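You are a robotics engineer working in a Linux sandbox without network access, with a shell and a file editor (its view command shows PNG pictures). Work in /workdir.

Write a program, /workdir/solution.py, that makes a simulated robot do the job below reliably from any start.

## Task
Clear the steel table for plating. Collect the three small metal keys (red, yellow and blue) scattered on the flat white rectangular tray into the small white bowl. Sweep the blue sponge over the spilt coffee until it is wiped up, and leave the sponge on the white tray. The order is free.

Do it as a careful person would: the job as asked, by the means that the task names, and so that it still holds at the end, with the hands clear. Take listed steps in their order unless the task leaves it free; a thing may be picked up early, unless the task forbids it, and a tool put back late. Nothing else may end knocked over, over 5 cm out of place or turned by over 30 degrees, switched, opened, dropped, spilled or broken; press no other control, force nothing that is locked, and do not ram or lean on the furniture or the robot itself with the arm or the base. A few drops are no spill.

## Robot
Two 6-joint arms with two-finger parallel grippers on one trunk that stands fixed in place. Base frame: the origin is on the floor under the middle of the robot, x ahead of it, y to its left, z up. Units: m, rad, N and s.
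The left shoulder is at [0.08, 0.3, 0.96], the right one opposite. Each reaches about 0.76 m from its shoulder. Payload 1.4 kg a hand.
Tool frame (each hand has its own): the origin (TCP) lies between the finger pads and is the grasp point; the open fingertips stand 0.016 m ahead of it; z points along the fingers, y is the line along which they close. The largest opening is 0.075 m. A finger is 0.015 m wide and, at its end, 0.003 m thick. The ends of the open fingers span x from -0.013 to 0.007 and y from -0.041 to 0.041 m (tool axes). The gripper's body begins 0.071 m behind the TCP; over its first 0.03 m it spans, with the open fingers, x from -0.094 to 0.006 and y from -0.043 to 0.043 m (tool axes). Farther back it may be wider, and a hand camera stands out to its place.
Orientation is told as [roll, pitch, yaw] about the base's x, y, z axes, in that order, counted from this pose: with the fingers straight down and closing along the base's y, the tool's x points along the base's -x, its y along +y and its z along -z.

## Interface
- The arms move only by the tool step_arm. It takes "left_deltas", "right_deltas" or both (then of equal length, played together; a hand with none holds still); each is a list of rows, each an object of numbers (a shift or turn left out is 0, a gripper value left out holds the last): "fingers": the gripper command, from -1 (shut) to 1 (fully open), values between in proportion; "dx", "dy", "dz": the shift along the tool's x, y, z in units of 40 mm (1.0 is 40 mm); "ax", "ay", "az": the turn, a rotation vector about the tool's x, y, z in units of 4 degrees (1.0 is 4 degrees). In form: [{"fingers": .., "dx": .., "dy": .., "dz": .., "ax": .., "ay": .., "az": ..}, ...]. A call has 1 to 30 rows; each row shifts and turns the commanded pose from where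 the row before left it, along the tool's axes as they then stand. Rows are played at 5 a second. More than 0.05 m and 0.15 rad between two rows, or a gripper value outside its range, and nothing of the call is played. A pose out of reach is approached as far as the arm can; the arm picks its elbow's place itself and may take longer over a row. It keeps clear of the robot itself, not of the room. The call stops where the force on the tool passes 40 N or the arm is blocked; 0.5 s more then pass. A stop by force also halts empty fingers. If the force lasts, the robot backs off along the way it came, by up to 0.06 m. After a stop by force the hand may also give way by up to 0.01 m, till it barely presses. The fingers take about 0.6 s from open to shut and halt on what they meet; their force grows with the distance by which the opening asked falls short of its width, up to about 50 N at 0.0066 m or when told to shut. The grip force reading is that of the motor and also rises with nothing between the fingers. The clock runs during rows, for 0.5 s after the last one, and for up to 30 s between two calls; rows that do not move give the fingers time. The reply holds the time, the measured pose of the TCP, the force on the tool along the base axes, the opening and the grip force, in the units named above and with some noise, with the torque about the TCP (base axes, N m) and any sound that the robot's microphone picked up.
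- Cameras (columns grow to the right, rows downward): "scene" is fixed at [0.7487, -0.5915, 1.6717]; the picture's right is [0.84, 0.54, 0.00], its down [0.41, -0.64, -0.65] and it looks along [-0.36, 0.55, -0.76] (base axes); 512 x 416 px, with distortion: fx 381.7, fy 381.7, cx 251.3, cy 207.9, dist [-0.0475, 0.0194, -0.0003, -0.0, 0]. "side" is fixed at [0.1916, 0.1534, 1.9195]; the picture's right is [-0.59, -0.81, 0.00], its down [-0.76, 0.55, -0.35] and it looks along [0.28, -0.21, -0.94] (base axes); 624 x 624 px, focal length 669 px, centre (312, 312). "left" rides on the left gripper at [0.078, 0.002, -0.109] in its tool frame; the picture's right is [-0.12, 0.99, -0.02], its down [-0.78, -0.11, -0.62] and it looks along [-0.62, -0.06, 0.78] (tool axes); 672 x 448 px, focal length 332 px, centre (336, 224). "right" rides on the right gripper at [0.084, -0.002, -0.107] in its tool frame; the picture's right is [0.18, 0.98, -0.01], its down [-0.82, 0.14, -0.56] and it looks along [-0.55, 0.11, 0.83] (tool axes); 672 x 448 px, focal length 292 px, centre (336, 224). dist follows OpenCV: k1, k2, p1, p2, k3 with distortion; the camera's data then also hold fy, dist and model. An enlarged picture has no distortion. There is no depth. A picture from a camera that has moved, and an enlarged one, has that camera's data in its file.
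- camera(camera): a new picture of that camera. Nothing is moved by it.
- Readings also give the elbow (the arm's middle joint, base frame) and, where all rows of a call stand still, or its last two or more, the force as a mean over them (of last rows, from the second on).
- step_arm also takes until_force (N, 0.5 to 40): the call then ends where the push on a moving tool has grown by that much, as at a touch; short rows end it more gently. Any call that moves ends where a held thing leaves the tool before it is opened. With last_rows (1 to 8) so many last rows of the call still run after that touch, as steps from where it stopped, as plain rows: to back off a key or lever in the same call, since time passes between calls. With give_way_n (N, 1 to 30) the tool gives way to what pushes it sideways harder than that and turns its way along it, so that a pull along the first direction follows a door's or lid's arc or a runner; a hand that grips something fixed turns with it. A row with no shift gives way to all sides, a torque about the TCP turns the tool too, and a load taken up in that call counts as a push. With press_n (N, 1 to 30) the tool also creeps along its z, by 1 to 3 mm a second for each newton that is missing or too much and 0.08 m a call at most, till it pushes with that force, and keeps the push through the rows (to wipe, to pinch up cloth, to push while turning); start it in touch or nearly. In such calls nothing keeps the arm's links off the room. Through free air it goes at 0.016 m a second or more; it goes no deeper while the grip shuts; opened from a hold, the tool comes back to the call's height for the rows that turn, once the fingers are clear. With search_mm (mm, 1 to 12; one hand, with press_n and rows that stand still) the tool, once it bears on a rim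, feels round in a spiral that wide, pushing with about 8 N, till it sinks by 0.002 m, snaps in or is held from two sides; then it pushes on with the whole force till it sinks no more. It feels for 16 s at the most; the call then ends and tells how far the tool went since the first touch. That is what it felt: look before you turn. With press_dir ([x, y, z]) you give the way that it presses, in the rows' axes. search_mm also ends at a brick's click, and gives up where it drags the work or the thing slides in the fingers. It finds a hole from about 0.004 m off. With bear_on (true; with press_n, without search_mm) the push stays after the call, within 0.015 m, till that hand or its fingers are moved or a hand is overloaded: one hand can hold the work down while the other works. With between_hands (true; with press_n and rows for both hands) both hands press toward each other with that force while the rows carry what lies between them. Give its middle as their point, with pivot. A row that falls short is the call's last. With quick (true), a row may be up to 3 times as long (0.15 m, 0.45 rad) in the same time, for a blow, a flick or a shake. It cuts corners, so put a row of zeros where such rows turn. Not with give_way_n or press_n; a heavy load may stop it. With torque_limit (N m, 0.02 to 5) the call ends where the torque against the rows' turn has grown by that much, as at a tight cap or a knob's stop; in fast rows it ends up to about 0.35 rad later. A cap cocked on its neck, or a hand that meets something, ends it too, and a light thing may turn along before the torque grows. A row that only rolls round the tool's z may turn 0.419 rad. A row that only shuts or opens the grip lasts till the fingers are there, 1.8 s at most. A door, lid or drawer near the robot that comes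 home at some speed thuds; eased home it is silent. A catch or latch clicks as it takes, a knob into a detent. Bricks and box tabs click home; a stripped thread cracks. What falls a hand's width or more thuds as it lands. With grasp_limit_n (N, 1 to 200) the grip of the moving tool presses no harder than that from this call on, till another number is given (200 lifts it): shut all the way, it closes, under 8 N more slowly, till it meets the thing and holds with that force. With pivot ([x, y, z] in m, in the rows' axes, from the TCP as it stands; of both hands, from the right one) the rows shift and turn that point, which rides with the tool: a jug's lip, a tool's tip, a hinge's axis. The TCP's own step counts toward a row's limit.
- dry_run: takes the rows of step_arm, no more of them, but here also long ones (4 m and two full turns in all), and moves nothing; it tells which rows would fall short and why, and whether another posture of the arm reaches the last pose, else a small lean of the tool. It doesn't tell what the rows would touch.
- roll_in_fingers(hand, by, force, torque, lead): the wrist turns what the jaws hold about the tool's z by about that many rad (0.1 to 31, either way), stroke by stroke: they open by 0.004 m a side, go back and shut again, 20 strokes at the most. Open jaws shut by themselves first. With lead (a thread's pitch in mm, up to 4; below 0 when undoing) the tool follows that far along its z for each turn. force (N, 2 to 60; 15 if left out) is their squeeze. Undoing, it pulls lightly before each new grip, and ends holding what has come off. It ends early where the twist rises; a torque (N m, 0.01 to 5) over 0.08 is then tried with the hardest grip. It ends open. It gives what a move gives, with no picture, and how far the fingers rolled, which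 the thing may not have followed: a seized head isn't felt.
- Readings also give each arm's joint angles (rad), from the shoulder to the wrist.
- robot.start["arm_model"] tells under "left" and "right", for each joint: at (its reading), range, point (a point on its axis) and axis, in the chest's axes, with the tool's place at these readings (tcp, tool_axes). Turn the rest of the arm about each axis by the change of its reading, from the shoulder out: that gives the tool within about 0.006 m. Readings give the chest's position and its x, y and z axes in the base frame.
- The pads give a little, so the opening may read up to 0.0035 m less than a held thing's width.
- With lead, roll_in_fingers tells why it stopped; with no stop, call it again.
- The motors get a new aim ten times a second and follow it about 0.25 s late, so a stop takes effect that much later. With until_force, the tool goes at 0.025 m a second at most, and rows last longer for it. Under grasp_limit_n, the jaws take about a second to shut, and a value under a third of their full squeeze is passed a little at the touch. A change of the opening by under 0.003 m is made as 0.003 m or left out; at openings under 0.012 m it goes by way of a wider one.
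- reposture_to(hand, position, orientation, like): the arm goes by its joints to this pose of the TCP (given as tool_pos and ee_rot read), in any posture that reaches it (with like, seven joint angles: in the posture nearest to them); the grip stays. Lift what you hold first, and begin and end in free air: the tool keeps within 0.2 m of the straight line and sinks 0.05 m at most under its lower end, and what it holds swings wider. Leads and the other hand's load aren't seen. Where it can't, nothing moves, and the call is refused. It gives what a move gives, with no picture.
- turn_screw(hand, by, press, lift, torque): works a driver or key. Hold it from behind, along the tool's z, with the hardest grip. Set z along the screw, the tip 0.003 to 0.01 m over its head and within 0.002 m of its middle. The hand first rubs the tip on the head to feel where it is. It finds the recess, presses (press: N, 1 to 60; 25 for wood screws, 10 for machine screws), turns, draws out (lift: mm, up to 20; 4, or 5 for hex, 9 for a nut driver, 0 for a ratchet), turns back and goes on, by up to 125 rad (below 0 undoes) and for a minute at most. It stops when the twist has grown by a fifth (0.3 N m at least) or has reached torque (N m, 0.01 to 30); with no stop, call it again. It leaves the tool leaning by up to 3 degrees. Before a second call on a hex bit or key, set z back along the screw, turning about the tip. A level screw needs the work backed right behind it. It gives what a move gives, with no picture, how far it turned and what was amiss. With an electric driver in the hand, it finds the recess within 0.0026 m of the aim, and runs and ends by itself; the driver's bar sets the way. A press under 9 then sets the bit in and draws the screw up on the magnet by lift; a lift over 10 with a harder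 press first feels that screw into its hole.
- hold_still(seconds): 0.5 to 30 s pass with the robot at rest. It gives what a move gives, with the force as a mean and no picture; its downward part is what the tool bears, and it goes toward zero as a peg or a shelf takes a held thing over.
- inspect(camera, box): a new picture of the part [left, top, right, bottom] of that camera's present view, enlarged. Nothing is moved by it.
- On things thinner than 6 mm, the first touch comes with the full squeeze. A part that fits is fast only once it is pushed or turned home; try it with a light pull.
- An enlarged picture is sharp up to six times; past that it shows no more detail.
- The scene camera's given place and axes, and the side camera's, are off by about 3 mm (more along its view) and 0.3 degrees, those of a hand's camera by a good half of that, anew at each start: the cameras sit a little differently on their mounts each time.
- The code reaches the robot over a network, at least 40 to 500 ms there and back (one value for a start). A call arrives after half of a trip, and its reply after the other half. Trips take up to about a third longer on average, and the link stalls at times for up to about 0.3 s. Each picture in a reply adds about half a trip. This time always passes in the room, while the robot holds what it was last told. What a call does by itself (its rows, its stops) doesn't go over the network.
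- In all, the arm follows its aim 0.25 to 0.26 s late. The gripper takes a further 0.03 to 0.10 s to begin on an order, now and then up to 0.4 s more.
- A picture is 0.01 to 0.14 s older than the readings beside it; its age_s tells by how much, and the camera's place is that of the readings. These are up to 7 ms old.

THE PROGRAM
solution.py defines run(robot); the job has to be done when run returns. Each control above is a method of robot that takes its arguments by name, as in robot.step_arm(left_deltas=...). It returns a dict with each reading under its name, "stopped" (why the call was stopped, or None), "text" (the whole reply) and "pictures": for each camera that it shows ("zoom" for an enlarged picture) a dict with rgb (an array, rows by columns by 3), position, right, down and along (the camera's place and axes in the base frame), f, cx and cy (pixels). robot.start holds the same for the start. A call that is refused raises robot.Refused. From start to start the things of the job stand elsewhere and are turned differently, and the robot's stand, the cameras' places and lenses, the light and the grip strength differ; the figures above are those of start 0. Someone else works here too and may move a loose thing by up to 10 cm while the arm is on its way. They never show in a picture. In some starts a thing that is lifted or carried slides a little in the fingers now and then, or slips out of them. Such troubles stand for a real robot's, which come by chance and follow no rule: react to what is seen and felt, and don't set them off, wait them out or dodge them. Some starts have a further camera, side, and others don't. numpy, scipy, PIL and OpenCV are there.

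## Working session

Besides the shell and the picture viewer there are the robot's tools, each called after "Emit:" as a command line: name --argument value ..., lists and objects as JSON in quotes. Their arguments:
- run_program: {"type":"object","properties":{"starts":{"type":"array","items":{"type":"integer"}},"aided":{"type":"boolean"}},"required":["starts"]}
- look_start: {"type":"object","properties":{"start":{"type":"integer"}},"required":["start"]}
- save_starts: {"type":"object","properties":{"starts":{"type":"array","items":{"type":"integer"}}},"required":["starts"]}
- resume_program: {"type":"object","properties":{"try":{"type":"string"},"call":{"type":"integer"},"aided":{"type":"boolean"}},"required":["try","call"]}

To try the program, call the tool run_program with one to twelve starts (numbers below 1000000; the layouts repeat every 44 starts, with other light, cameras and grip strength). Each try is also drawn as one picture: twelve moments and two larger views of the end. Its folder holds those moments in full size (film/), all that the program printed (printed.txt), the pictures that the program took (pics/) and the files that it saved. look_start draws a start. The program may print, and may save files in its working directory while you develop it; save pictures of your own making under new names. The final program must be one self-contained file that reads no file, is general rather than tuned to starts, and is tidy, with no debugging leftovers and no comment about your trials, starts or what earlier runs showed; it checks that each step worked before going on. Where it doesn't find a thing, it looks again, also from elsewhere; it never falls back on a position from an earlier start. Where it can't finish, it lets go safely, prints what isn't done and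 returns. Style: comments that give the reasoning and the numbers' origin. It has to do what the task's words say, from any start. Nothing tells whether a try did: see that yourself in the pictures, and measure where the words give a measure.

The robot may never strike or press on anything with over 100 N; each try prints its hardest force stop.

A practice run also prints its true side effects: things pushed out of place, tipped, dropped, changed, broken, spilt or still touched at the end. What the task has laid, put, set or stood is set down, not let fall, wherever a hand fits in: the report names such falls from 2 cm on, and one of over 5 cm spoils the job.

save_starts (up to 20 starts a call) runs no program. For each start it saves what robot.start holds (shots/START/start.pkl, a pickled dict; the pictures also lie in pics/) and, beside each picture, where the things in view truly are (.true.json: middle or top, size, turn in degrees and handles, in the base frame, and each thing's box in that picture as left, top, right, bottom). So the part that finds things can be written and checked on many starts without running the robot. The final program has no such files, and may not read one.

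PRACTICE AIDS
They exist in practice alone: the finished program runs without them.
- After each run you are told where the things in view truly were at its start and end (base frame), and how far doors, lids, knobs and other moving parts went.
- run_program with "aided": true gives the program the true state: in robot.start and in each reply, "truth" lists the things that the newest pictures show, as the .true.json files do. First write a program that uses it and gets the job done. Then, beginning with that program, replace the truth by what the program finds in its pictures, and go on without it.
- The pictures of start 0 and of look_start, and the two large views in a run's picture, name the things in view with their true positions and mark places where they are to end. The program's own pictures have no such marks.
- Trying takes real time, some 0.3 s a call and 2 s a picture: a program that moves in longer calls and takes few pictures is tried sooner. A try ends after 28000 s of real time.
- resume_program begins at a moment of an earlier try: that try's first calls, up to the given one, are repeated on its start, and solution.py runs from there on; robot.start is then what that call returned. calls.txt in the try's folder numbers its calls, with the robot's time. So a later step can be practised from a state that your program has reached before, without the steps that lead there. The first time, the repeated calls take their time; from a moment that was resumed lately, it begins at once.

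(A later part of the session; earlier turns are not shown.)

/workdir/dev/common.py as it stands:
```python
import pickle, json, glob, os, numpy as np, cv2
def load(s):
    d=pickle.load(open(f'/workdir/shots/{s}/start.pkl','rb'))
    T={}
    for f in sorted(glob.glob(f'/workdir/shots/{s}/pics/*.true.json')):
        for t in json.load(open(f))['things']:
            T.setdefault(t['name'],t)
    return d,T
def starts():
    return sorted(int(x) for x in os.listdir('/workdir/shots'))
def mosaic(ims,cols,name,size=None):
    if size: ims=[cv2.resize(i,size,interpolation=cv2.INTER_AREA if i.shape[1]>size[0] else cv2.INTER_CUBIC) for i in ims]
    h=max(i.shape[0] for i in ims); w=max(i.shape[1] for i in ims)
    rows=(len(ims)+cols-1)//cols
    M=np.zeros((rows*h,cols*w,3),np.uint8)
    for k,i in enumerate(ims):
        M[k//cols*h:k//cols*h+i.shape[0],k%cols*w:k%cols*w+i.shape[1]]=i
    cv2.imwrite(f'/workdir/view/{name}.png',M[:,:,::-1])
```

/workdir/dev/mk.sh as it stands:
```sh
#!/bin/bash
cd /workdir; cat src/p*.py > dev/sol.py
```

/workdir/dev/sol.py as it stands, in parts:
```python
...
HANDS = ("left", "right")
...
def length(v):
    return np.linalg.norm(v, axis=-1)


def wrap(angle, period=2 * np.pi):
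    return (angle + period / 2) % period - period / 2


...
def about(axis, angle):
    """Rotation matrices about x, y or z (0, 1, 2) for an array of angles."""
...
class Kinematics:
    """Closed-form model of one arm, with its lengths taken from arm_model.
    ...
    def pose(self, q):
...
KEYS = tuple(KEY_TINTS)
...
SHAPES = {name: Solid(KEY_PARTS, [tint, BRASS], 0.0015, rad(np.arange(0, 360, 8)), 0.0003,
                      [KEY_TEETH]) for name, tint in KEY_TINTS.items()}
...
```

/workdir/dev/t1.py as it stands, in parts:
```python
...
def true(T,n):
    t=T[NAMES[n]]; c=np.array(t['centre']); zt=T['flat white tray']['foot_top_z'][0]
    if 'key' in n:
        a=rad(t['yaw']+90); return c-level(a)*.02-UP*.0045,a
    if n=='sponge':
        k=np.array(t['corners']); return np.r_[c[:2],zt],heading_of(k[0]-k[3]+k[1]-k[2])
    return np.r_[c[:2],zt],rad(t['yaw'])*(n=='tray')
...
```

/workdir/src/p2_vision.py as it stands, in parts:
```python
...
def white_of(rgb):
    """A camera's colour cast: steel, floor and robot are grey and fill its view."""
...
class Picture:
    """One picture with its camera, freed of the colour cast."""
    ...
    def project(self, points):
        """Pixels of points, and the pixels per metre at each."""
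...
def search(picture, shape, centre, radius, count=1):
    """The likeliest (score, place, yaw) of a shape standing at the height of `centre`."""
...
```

```bash
cd /workdir/dev && ./mk.sh && cat > t2.py <<'E'
from t1 import *
for s in starts():
    st,T=load(s); K={h:Kinematics(st,h) for h in HANDS}
    d=st['pictures']['scene']; pic=Picture('scene',d,white_of(d['rgb'])); o=[]; t0=time.time()
    for n in KEYS+('sponge','bowl'):
        p,a=true(T,n); r=search(pic,SHAPES[n],np.array([.3,0,.88]),0.75,5)
        k=[i for i,(sc,q,b) in enumerate(r) if length((q-p)[:2])<.04]
        o.append('%s %s %.2f/%.2f'%(n[:2],k[:1],r[k[0]][0] if k else 0,[x[0] for i,x in enumerate(r) if i not in k][0]))
    rr=[min(length((true(T,n)[0]-K[h].foot)[:2]) for h in HANDS) for n in KEYS]
    print(s,np.round(pic.p,1),' '.join(o),'maxr %.3f'%max(rr),'%.0fs'%(time.time()-t0))
E
timeout 570 python t2.py
```

```text
0 [ 0.7 -0.6  1.7] re [0] 0.63/0.38 ye [0] 0.68/0.17 bl [0] 0.53/0.22 sp [0] 0.68/0.19 bo [0] 0.93/0.40 maxr 0.483 10s
1 [ 0.1 -0.6  1.6] re [0] 0.66/0.37 ye [0] 0.76/0.53 bl [0] 0.61/0.23 sp [0] 0.66/0.34 bo [0] 0.45/0.44 maxr 0.640 10s
2 [0.9 0.6 1.5] re [0] 0.56/0.27 ye [0] 0.65/0.29 bl [0] 0.56/0.22 sp [0] 0.74/0.29 bo [0] 0.89/0.42 maxr 0.512 10s
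3 [ 1.1 -0.4  1.5] re [0] 0.81/0.47 ye [0] 0.86/0.46 bl [0] 0.72/0.31 sp [0] 0.67/0.22 bo [0] 0.60/0.42 maxr 0.616 9s
4 [1.0 0.4 1.6] re [0] 0.61/0.25 ye [0] 0.78/0.45 bl [0] 0.62/0.25 sp [0] 0.74/0.29 bo [0] 1.00/0.44 maxr 0.534 9s
5 [0.9 0.3 1.7] re [0] 0.57/0.29 ye [0] 0.67/0.22 bl [0] 0.44/0.21 sp [0] 0.83/0.27 bo [0] 0.76/0.41 maxr 0.479 10s
6 [ 1.1 -0.5  1.6] re [0] 0.53/0.29 ye [0] 0.70/0.26 bl [0] 0.55/0.23 sp [0] 0.62/0.17 bo [0] 0.74/0.41 maxr 0.622 9s
7 [ 0.8 -0.5  1.7] re [0] 0.70/0.40 ye [0] 0.83/0.23 bl [0] 0.63/0.27 sp [0] 0.68/0.19 bo [0] 0.64/0.43 maxr 0.601 9s
8 [ 1.1 -0.4  1.6] re [0] 0.66/0.37 ye [0] 0.79/0.25 bl [0] 0.67/0.27 sp [0] 0.71/0.21 bo [0] 0.62/0.41 maxr 0.630 10s
9 [ 1.2 -0.3  1.6] re [0] 0.71/0.23 ye [0] 0.75/0.31 bl [0] 0.64/0.23 sp [0] 0.71/0.24 bo [0] 0.80/0.41 maxr 0.593 10s
10 [1.0 0.1 1.7] re [0] 0.64/0.23 ye [0] 0.71/0.46 bl [0] 0.57/0.23 sp [0] 0.86/0.28 bo [0] 0.89/0.40 maxr 0.579 10s
11 [ 0.2 -0.4  1.8] re [0] 0.70/0.26 ye [0] 0.77/0.51 bl [0] 0.56/0.24 sp [0] 0.76/0.20 bo [0] 0.53/0.44 maxr 0.620 10s
12 [ 0.7 -0.4  1.7] re [0] 0.65/0.26 ye [0] 0.79/0.45 bl [0] 0.66/0.26 sp [0] 0.68/0.21 bo [0] 0.70/0.38 maxr 0.536 10s
13 [ 1.0 -0.3  1.6] re [0] 0.49/0.22 ye [0] 0.68/0.35 bl [0] 0.48/0.21 sp [0] 0.74/0.28 bo [0] 0.81/0.42 maxr 0.513 10s
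14 [ 0.9 -0.5  1.7] re [0] 0.55/0.29 ye [0] 0.67/0.25 bl [0] 0.57/0.21 sp [0] 0.71/0.21 bo [0] 0.76/0.44 maxr 0.523 10s
15 [ 0.6 -0.6  1.7] re [0] 0.64/0.30 ye [0] 0.72/0.21 bl [0] 0.55/0.22 sp [0] 0.67/0.19 bo [0] 0.88/0.41 maxr 0.553 10s
16 [ 0.6 -0.8  1.5] re [0] 0.63/0.38 ye [0] 0.81/0.19 bl [0] 0.61/0.28 sp [0] 0.67/0.32 bo [0] 1.05/0.45 maxr 0.658 10s
17 [ 1.2 -0.0  1.5] re [0] 0.71/0.31 ye [0] 0.60/0.48 bl [0] 0.49/0.22 sp [0] 0.87/0.35 bo [0] 0.97/0.43 maxr 0.498 10s
18 [ 0.6 -0.6  1.7] re [0] 0.61/0.32 ye [0] 0.71/0.17 bl [0] 0.52/0.22 sp [0] 0.70/0.22 bo [0] 0.87/0.40 maxr 0.468 10s
19 [ 1.2 -0.1  1.7] re [0] 0.68/0.40 ye [0] 0.66/0.38 bl [0] 0.52/0.22 sp [0] 0.91/0.33 bo [0] 0.89/0.48 maxr 0.560 10s
21 [-0.0 -0.8  1.8] re [0] 0.66/0.24 ye [0] 0.73/0.55 bl [0] 0.53/0.23 sp [0] 0.65/0.32 bo [0] 0.62/0.36 maxr 0.563 10s
22 [1.2 0.0 1.6] re [0] 0.55/0.38 ye [0] 0.70/0.56 bl [0] 0.48/0.23 sp [0] 0.89/0.31 bo [0] 0.52/0.33 maxr 0.578 10s
23 [ 0.6 -0.6  1.7] re [0] 0.56/0.37 ye [0] 0.68/0.17 bl [0] 0.48/0.21 sp [0] 0.62/0.17 bo [0] 1.01/0.39 maxr 0.552 10s
24 [ 0.4 -0.6  1.7] re [0] 0.78/0.33 ye [0] 0.80/0.35 bl [0] 0.68/0.28 sp [0] 0.68/0.21 bo [0] 0.89/0.39 maxr 0.559 10s
25 [0.4 1.0 1.7] re [0] 0.63/0.30 ye [0] 0.73/0.41 bl [0] 0.56/0.23 sp [0] 0.78/0.26 bo [1] 0.78/0.96 maxr 0.482 10s
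26 [0.1 0.4 1.7] re [0] 0.33/0.19 ye [0] 0.51/0.46 bl [0] 0.32/0.19 sp [0] 0.36/0.18 bo [1] 0.38/0.39 maxr 0.660 10s
27 [ 0.8 -0.6  1.6] re [0] 0.57/0.31 ye [0] 0.67/0.19 bl [0] 0.51/0.20 sp [0] 0.66/0.19 bo [0] 1.02/0.39 maxr 0.666 10s
28 [1.1 0.4 1.5] re [0] 0.66/0.46 ye [0] 0.67/0.20 bl [0] 0.61/0.21 sp [0] 0.80/0.32 bo [0] 0.90/0.39 maxr 0.535 10s
29 [1.1 0.1 1.6] re [0] 0.54/0.52 ye [0] 0.62/0.26 bl [0] 0.48/0.23 sp [0] 0.88/0.32 bo [0] 0.85/0.37 maxr 0.545 10s
30 [1.1 0.1 1.7] re [0] 0.53/0.34 ye [0] 0.72/0.42 bl [0] 0.58/0.22 sp [0] 0.91/0.31 bo [0] 0.75/0.34 maxr 0.562 10s
31 [1.5 0.1 1.7] re [0] 0.59/0.35 ye [0] 0.62/0.44 bl [0] 0.48/0.22 sp [0] 0.86/0.34 bo [0] 0.81/0.41 maxr 0.555 10s
```

```bash
cd /workdir/dev && cat > t3.py <<'E'
from t1 import *
ims=[]
for s in (1,16,21,25,26,27):
    st,T=load(s); d=st['pictures']['scene']; pic=Picture('scene',d,white_of(d['rgb'])); im=d['rgb'].copy()
    for i,(sc,q,b) in enumerate(search(pic,SHAPES['bowl'],np.array([.3,0,.88]),0.75,2)):
        for u in pic.project(SHAPES['bowl'].points+q)[0]: cv2.circle(im,tuple(int(x) for x in u),0,(255,0,0) if i else (0,255,0))
        if s==25: print(sc,q*1e3)
    ims.append(im)
mosaic(ims,3,'z',(600,450))
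E
python t3.py; python - <<'E'
import sys; sys.path.insert(0,'/workdir/dev')
from t1 import *
for s in starts():
    st,T=load(s); p,a=true(T,'sponge'); R=about(2,a)
    print(s,'a %.0f'%np.degrees(a),'tray',((true(T,'tray')[0]-p)@R)[:2]*100,'%.0f'%np.degrees(wrap(true(T,'tray')[1]-a,np.pi)),'bowl',((true(T,'bowl')[0]-p)@R)[:2]*100,end=' | ')
E
```

```text
0.9639714956283569 [ 694.0 -262.0  880.0]
0.7785487174987793 [612.0 206.0 880.0]
0 a 1 tray [ -1.0 -34.6] -0 bowl [  5.1 -58.6] | 1 a -3 tray [ 11.5 -26.1] -2 bowl [ 22.5 -54.1] | 2 a 6 tray [ -1.0 -36.4] 0 bowl [ -4.1 -60.0] | 3 a 4 tray [  7.9 -28.6] 12 bowl [  5.8 -55.0] | 4 a 5 tray [ -0.1 -35.9] 1 bowl [ -5.3 -59.3] | 5 a 0 tray [ -0.1 -35.9] -2 bowl [  2.3 -60.3] | 6 a 3 tray [ 18.3 -29.5] 11 bowl [ 20.6 -52.0] | 7 a -2 tray [ 11.7 -28.8] 19 bowl [  1.6 -53.3] | 8 a 4 tray [ 13.4 -26.1] -7 bowl [  4.3 -52.5] | 9 a -4 tray [ -0.8 -36.5] 0 bowl [ -3.2 -60.1] | 10 a 2 tray [ 10.9 -27.9] -0 bowl [  4.9 -51.6] | 11 a 2 tray [ 12.2 -27.9] 4 bowl [ 14.4 -52.4] | 12 a 5 tray [ -0.5 -33.9] 0 bowl [ -4.3 -57.3] | 13 a 4 tray [ -4.3 -25.6] -2 bowl [  1.7 -58.7] | 14 a 0 tray [  3.9 -28.0] -5 bowl [  4.5 -57.6] | 15 a 0 tray [  0.0 -32.1] 3 bowl [ -5.3 -59.4] | 16 a 4 tray [ 16.4 -30.8] 9 bowl [ 20.1 -55.6] | 17 a -5 tray [ -0.2 -36.2] 1 bowl [ -2.7 -58.7] | 18 a 0 tray [  0.1 -33.6] 2 bowl [  7.6 -59.3] | 19 a -7 tray [  5.9 -28.5] -14 bowl [ 18.1 -60.2] | 21 a 6 tray [ 14.0 -29.8] 4 bowl [ 19.6 -57.4] | 22 a -1 tray [  7.6 -25.8] 19 bowl [ 17.5 -51.7] | 23 a 1 tray [  5.4 -26.6] 2 bowl [ 13.2 -53.6] | 24 a -6 tray [  7.8 -26.2] -3 bowl [ 13.1 -50.6] | 25 a 40 tray [ 13.7 -27.9] 4 bowl [  7.3 -56.7] | 26 a -5 tray [ 17.1 -25.8] -8 bowl [ 28.7 -52.8] | 27 a 4 tray [ 15.6 -25.9] 15 bowl [ 16.4 -57.6] | 28 a 4 tray [ -3.3 -26.5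] 12 bowl [  8.2 -53.4] | 29 a -1 tray [  4.5 -27.2] -17 bowl [ -1.6 -52.9] | 30 a -2 tray [ -0.8 -38.8] -2 bowl [ -4.8 -61.1] | 31 a -2 tray [ -1.0 -34.5] 0 bowl [ -2.8 -57.8] | 
```

View /workdir/view/z.png

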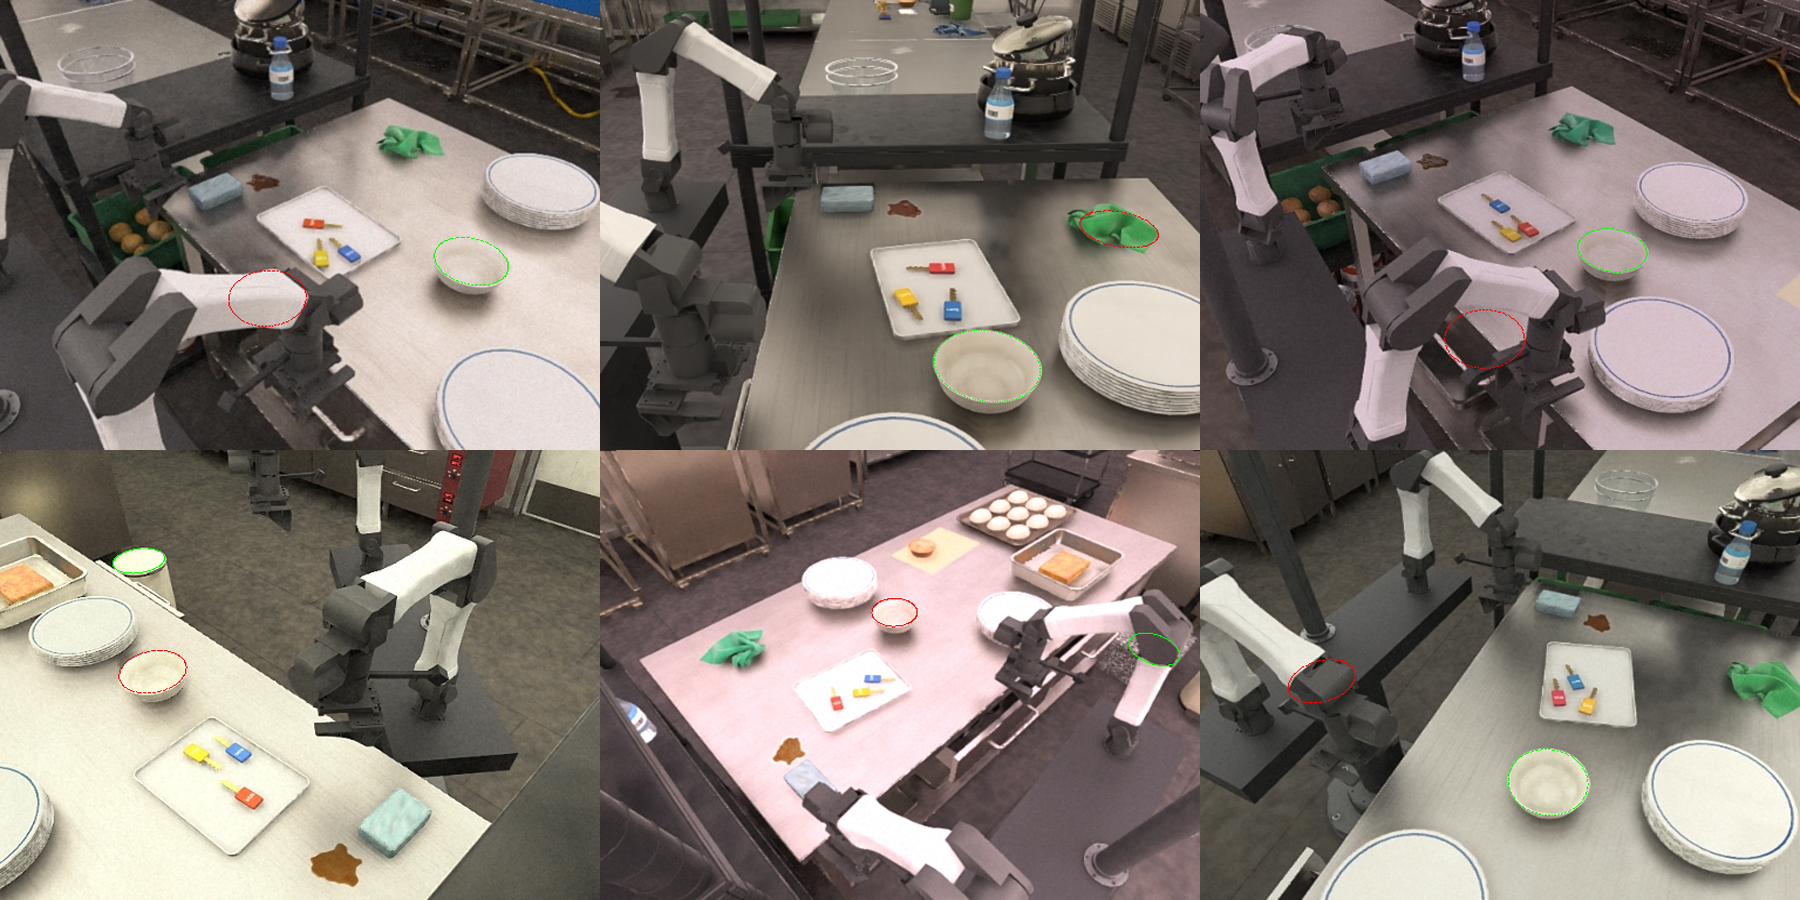

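```bash
cd /workdir/dev && python - <<'E'
from t1 import *
for s in starts():
    st,T=load(s); p,a=true(T,'sponge'); R=about(2,a)
    print(s,(np.array(st['left_tool_pos'])*100).round().astype(int),(np.array(st['right_tool_pos'])*100).round().astype(int),'sp',(p[:2]*100).round().astype(int),'post',((p+R@[-.13,.21,0])[:2]*100).round().astype(int),end=' | ')
K=Kinematics(st,'left'); print(K.foot*100,K.offset,K.links*1e3,K.wrist*1e3,np.degrees(K.low),np.degrees(K.high))
E
cat ../runs/005_start21/printed.txt; ls ../runs/005_start21; cat ../runs/005_start21/calls.txt | head -30
```

```text
0 [31 30 88] [ 31 -30  89] sp [48 27] post [35 48] | 1 [40 30 88] [ 31 -30  88] sp [55 22] post [43 43] | 2 [31 30 89] [ 31 -30  88] sp [50 38] post [34 58] | 3 [31 30 89] [ 31 -30  88] sp [49 36] post [34 56] | 4 [31 30 89] [ 31 -30  88] sp [49 33] post [35 53] | 5 [31 30 89] [ 31 -30  88] sp [49 30] post [36 51] | 6 [ 24  46 103] [ 24 -46 103] sp [44 45] post [30 66] | 7 [31 30 88] [ 31 -30  88] sp [49 30] post [37 51] | 8 [31 30 88] [ 30 -30  88] sp [49 35] post [34 55] | 9 [40 30 89] [ 31 -30  88] sp [60 31] post [49 53] | 10 [31 30 88] [ 31 -30  88] sp [48 29] post [35 49] | 11 [31 30 88] [ 31 -30  88] sp [50 28] post [37 49] | 12 [31 30 88] [ 30 -30  88] sp [52 33] post [37 52] | 13 [31 30 89] [ 40 -30  89] sp [51 35] post [37 55] | 14 [31 30 88] [ 31 -30  88] sp [50 29] post [36 50] | 15 [31 30 89] [ 31 -30  88] sp [53 29] post [40 50] | 16 [31 30 88] [ 31 -30  88] sp [47 29] post [33 49] | 17 [40 30 89] [ 31 -30  88] sp [54 23] post [42 45] | 18 [30 30 89] [ 31 -30  88] sp [48 30] post [35 51] | 19 [39 22 88] [ 31 -30  88] sp [54 18] post [43 40] | 21 [ 24  46 103] [ 31 -30  88] sp [40 44] post [25 64] | 22 [31 30 89] [ 31 -30  88] sp [48 29] post [36 50] | 23 [31 30 88] [ 31 -30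  88] sp [50 28] post [37 49] | 24 [31 30 88] [ 30 -25  88] sp [50 26] post [39 49] | 25 [ 24  46 103] [ 31 -30 103] sp [20 58] post [-3 66] | 26 [30 30 88] [ 31 -30  88] sp [53 28] post [42 49] | 27 [30 30 89] [ 31 -30  88] sp [47 36] post [33 56] | 28 [31 30 89] [ 40 -30  89] sp [54 27] post [39 47] | 29 [30 30 89] [ 30 -25  88] sp [50 28] post [37 50] | 30 [40 30 88] [ 31 -30  88] sp [57 29] post [45 50] | 31 [40 30 89] [ 40 -30  89] sp [61 32] post [49 54] | [ 6.0 30.0 96.0] 0.020000000000000004 [264.0 252.2  73.9] [ -44.0   -0.0 -166.3] [-173.0  -88.0  -11.7  -74.3  -88.0 -118.0] [148.0 118.0 161.3 101.7  88.0 118.0]
calls.txt
film
film.png
log.pkl
pics
printed.txt
solution.py
1 0.2 s inspect
2 0.5 s inspect
3 0.8 s inspect
4 1.2 s inspect
5 1.6 s inspect
6 1.9 s inspect
7 4.4 s step_arm
8 7.3 s step_arm
9 7.5 s camera
10 9.8 s step_arm
11 10.0 s camera
12 13.7 s step_arm
13 13.9 s camera
14 19.2 s step_arm
15 19.4 s camera
16 22.9 s step_arm
17 23.1 s camera
18 25.7 s step_arm
19 26.0 s camera
20 26.3 s inspect
```

```bash
cd /workdir && df -h . | tail -1 && ls runs/005_start21/pics | head -12 && cat runs/005_start21/pics/009_left.json 2>/dev/null | head -c 900; cd dev; python - <<'E'
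from t1 import *
L=pickle.load(open('../runs/005_start21/log.pkl','rb'))
r=L[7][1]; print({k:v for k,v in r.items() if k not in('text','truth','pictures')})
z=L[4][1]['pictures']['zoom']; print({k:v for k,v in z.items() if k!='rgb'}); z=L[0][1]['pictures']['scene']; print({k:v for k,v in z.items() if k!='rgb'})
M=[]
for s in starts():
    st,T=load(s)
    for h in HANDS:
        p,R=pose(st,h); d=st['pictures'][h]; M.append(np.r_[R.T@(d['position']-p)*1e3,R.T@d['along']*100,d['f'],d['rgb'].shape[:2],'dist' in d])
print(np.min(M,0),np.max(M,0))
E
```

```text
/dev/vda        252G  2.1G   80G   3% /
000_left.json
000_left.png
000_right.json
000_right.png
000_scene.json
000_scene.png
000_side.json
000_side.png
001_zoom.json
001_zoom.png
002_zoom.json
002_zoom.png
{'stopped': None, 'time_s': 4.4, 'left_tool_pos': [0.2353, 0.4596, 1.0347], 'left_ee_rot': [0.0, 0.009, 0.005], 'left_ft_force': [-0.2, 0.4, 0.0], 'left_mean force': [-0.14, -0.02, 0.31], 'left_ft_torque': [0.0, 0.02, 0.01], 'left_finger_gap': 0.0751, 'left_finger_force': 0.1, 'left_joint angles': [-0.627, 0.023, 0.0, 1.587, 1.539, 1.576, -0.621], 'left_elbow': [0.081, 0.3151, 1.2239], 'right_tool_pos': [0.3068, -0.3003, 0.9957], 'right_ee_rot': [0.001, -0.339, 0.002], 'right_ft_force': [1.8, 0.4, -1.4], 'right_mean force': [0.98, -0.05, -1.33], 'right_ft_torque': [0.02, 0.02, 0.0], 'right_finger_gap': 0.0751, 'right_finger_force': 0.0, 'right_joint angles': [-0.002, -0.241, 0.0, 1.97, 1.073, 1.567, -0.005], 'right_elbow': [0.017, -0.3001, 1.2165], "right joints allow a turn about the tool's z of": [2.094, -2.094], 'chest position': [-0.0001, 0.0, 0.9599], 'chest axes': [[1.0, 0.0, 0.0], [0.0, 1.0, 0.0], [0.0, 0.0, 1.0]]}
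{'position': array([-0.0, -0.8,  1.8]), 'right': array([ 0.9, -0.5,  0.0]), 'down': array([-0.3, -0.6, -0.8]), 'along': array([ 0.4,  0.7, -0.6]), 'f': 1686.3, 'cx': 188.5, 'cy': 258.8, 'age_s': 0.091}
{'position': array([-0.0, -0.8,  1.8]), 'right': array([ 0.9, -0.5,  0.0]), 'down': array([-0.3, -0.6, -0.8]), 'along': array([ 0.4,  0.7, -0.6]), 'f': 557.9, 'cx': 243.3, 'cy': 207.2, 'fy': 556.6, 'dist': array([-0.1,  0.0,  0.0, -0.0,  0.0]), 'model': 'radial', 'age_s': 0.092}
[  74.3  -13.1 -112.3  -67.9  -11.4   73.5  277.1  448.0  672.0    0.0] [  86.5   12.6 -106.2  -54.6   10.9   83.2  350.2  448.0  672.0    0.0]
```

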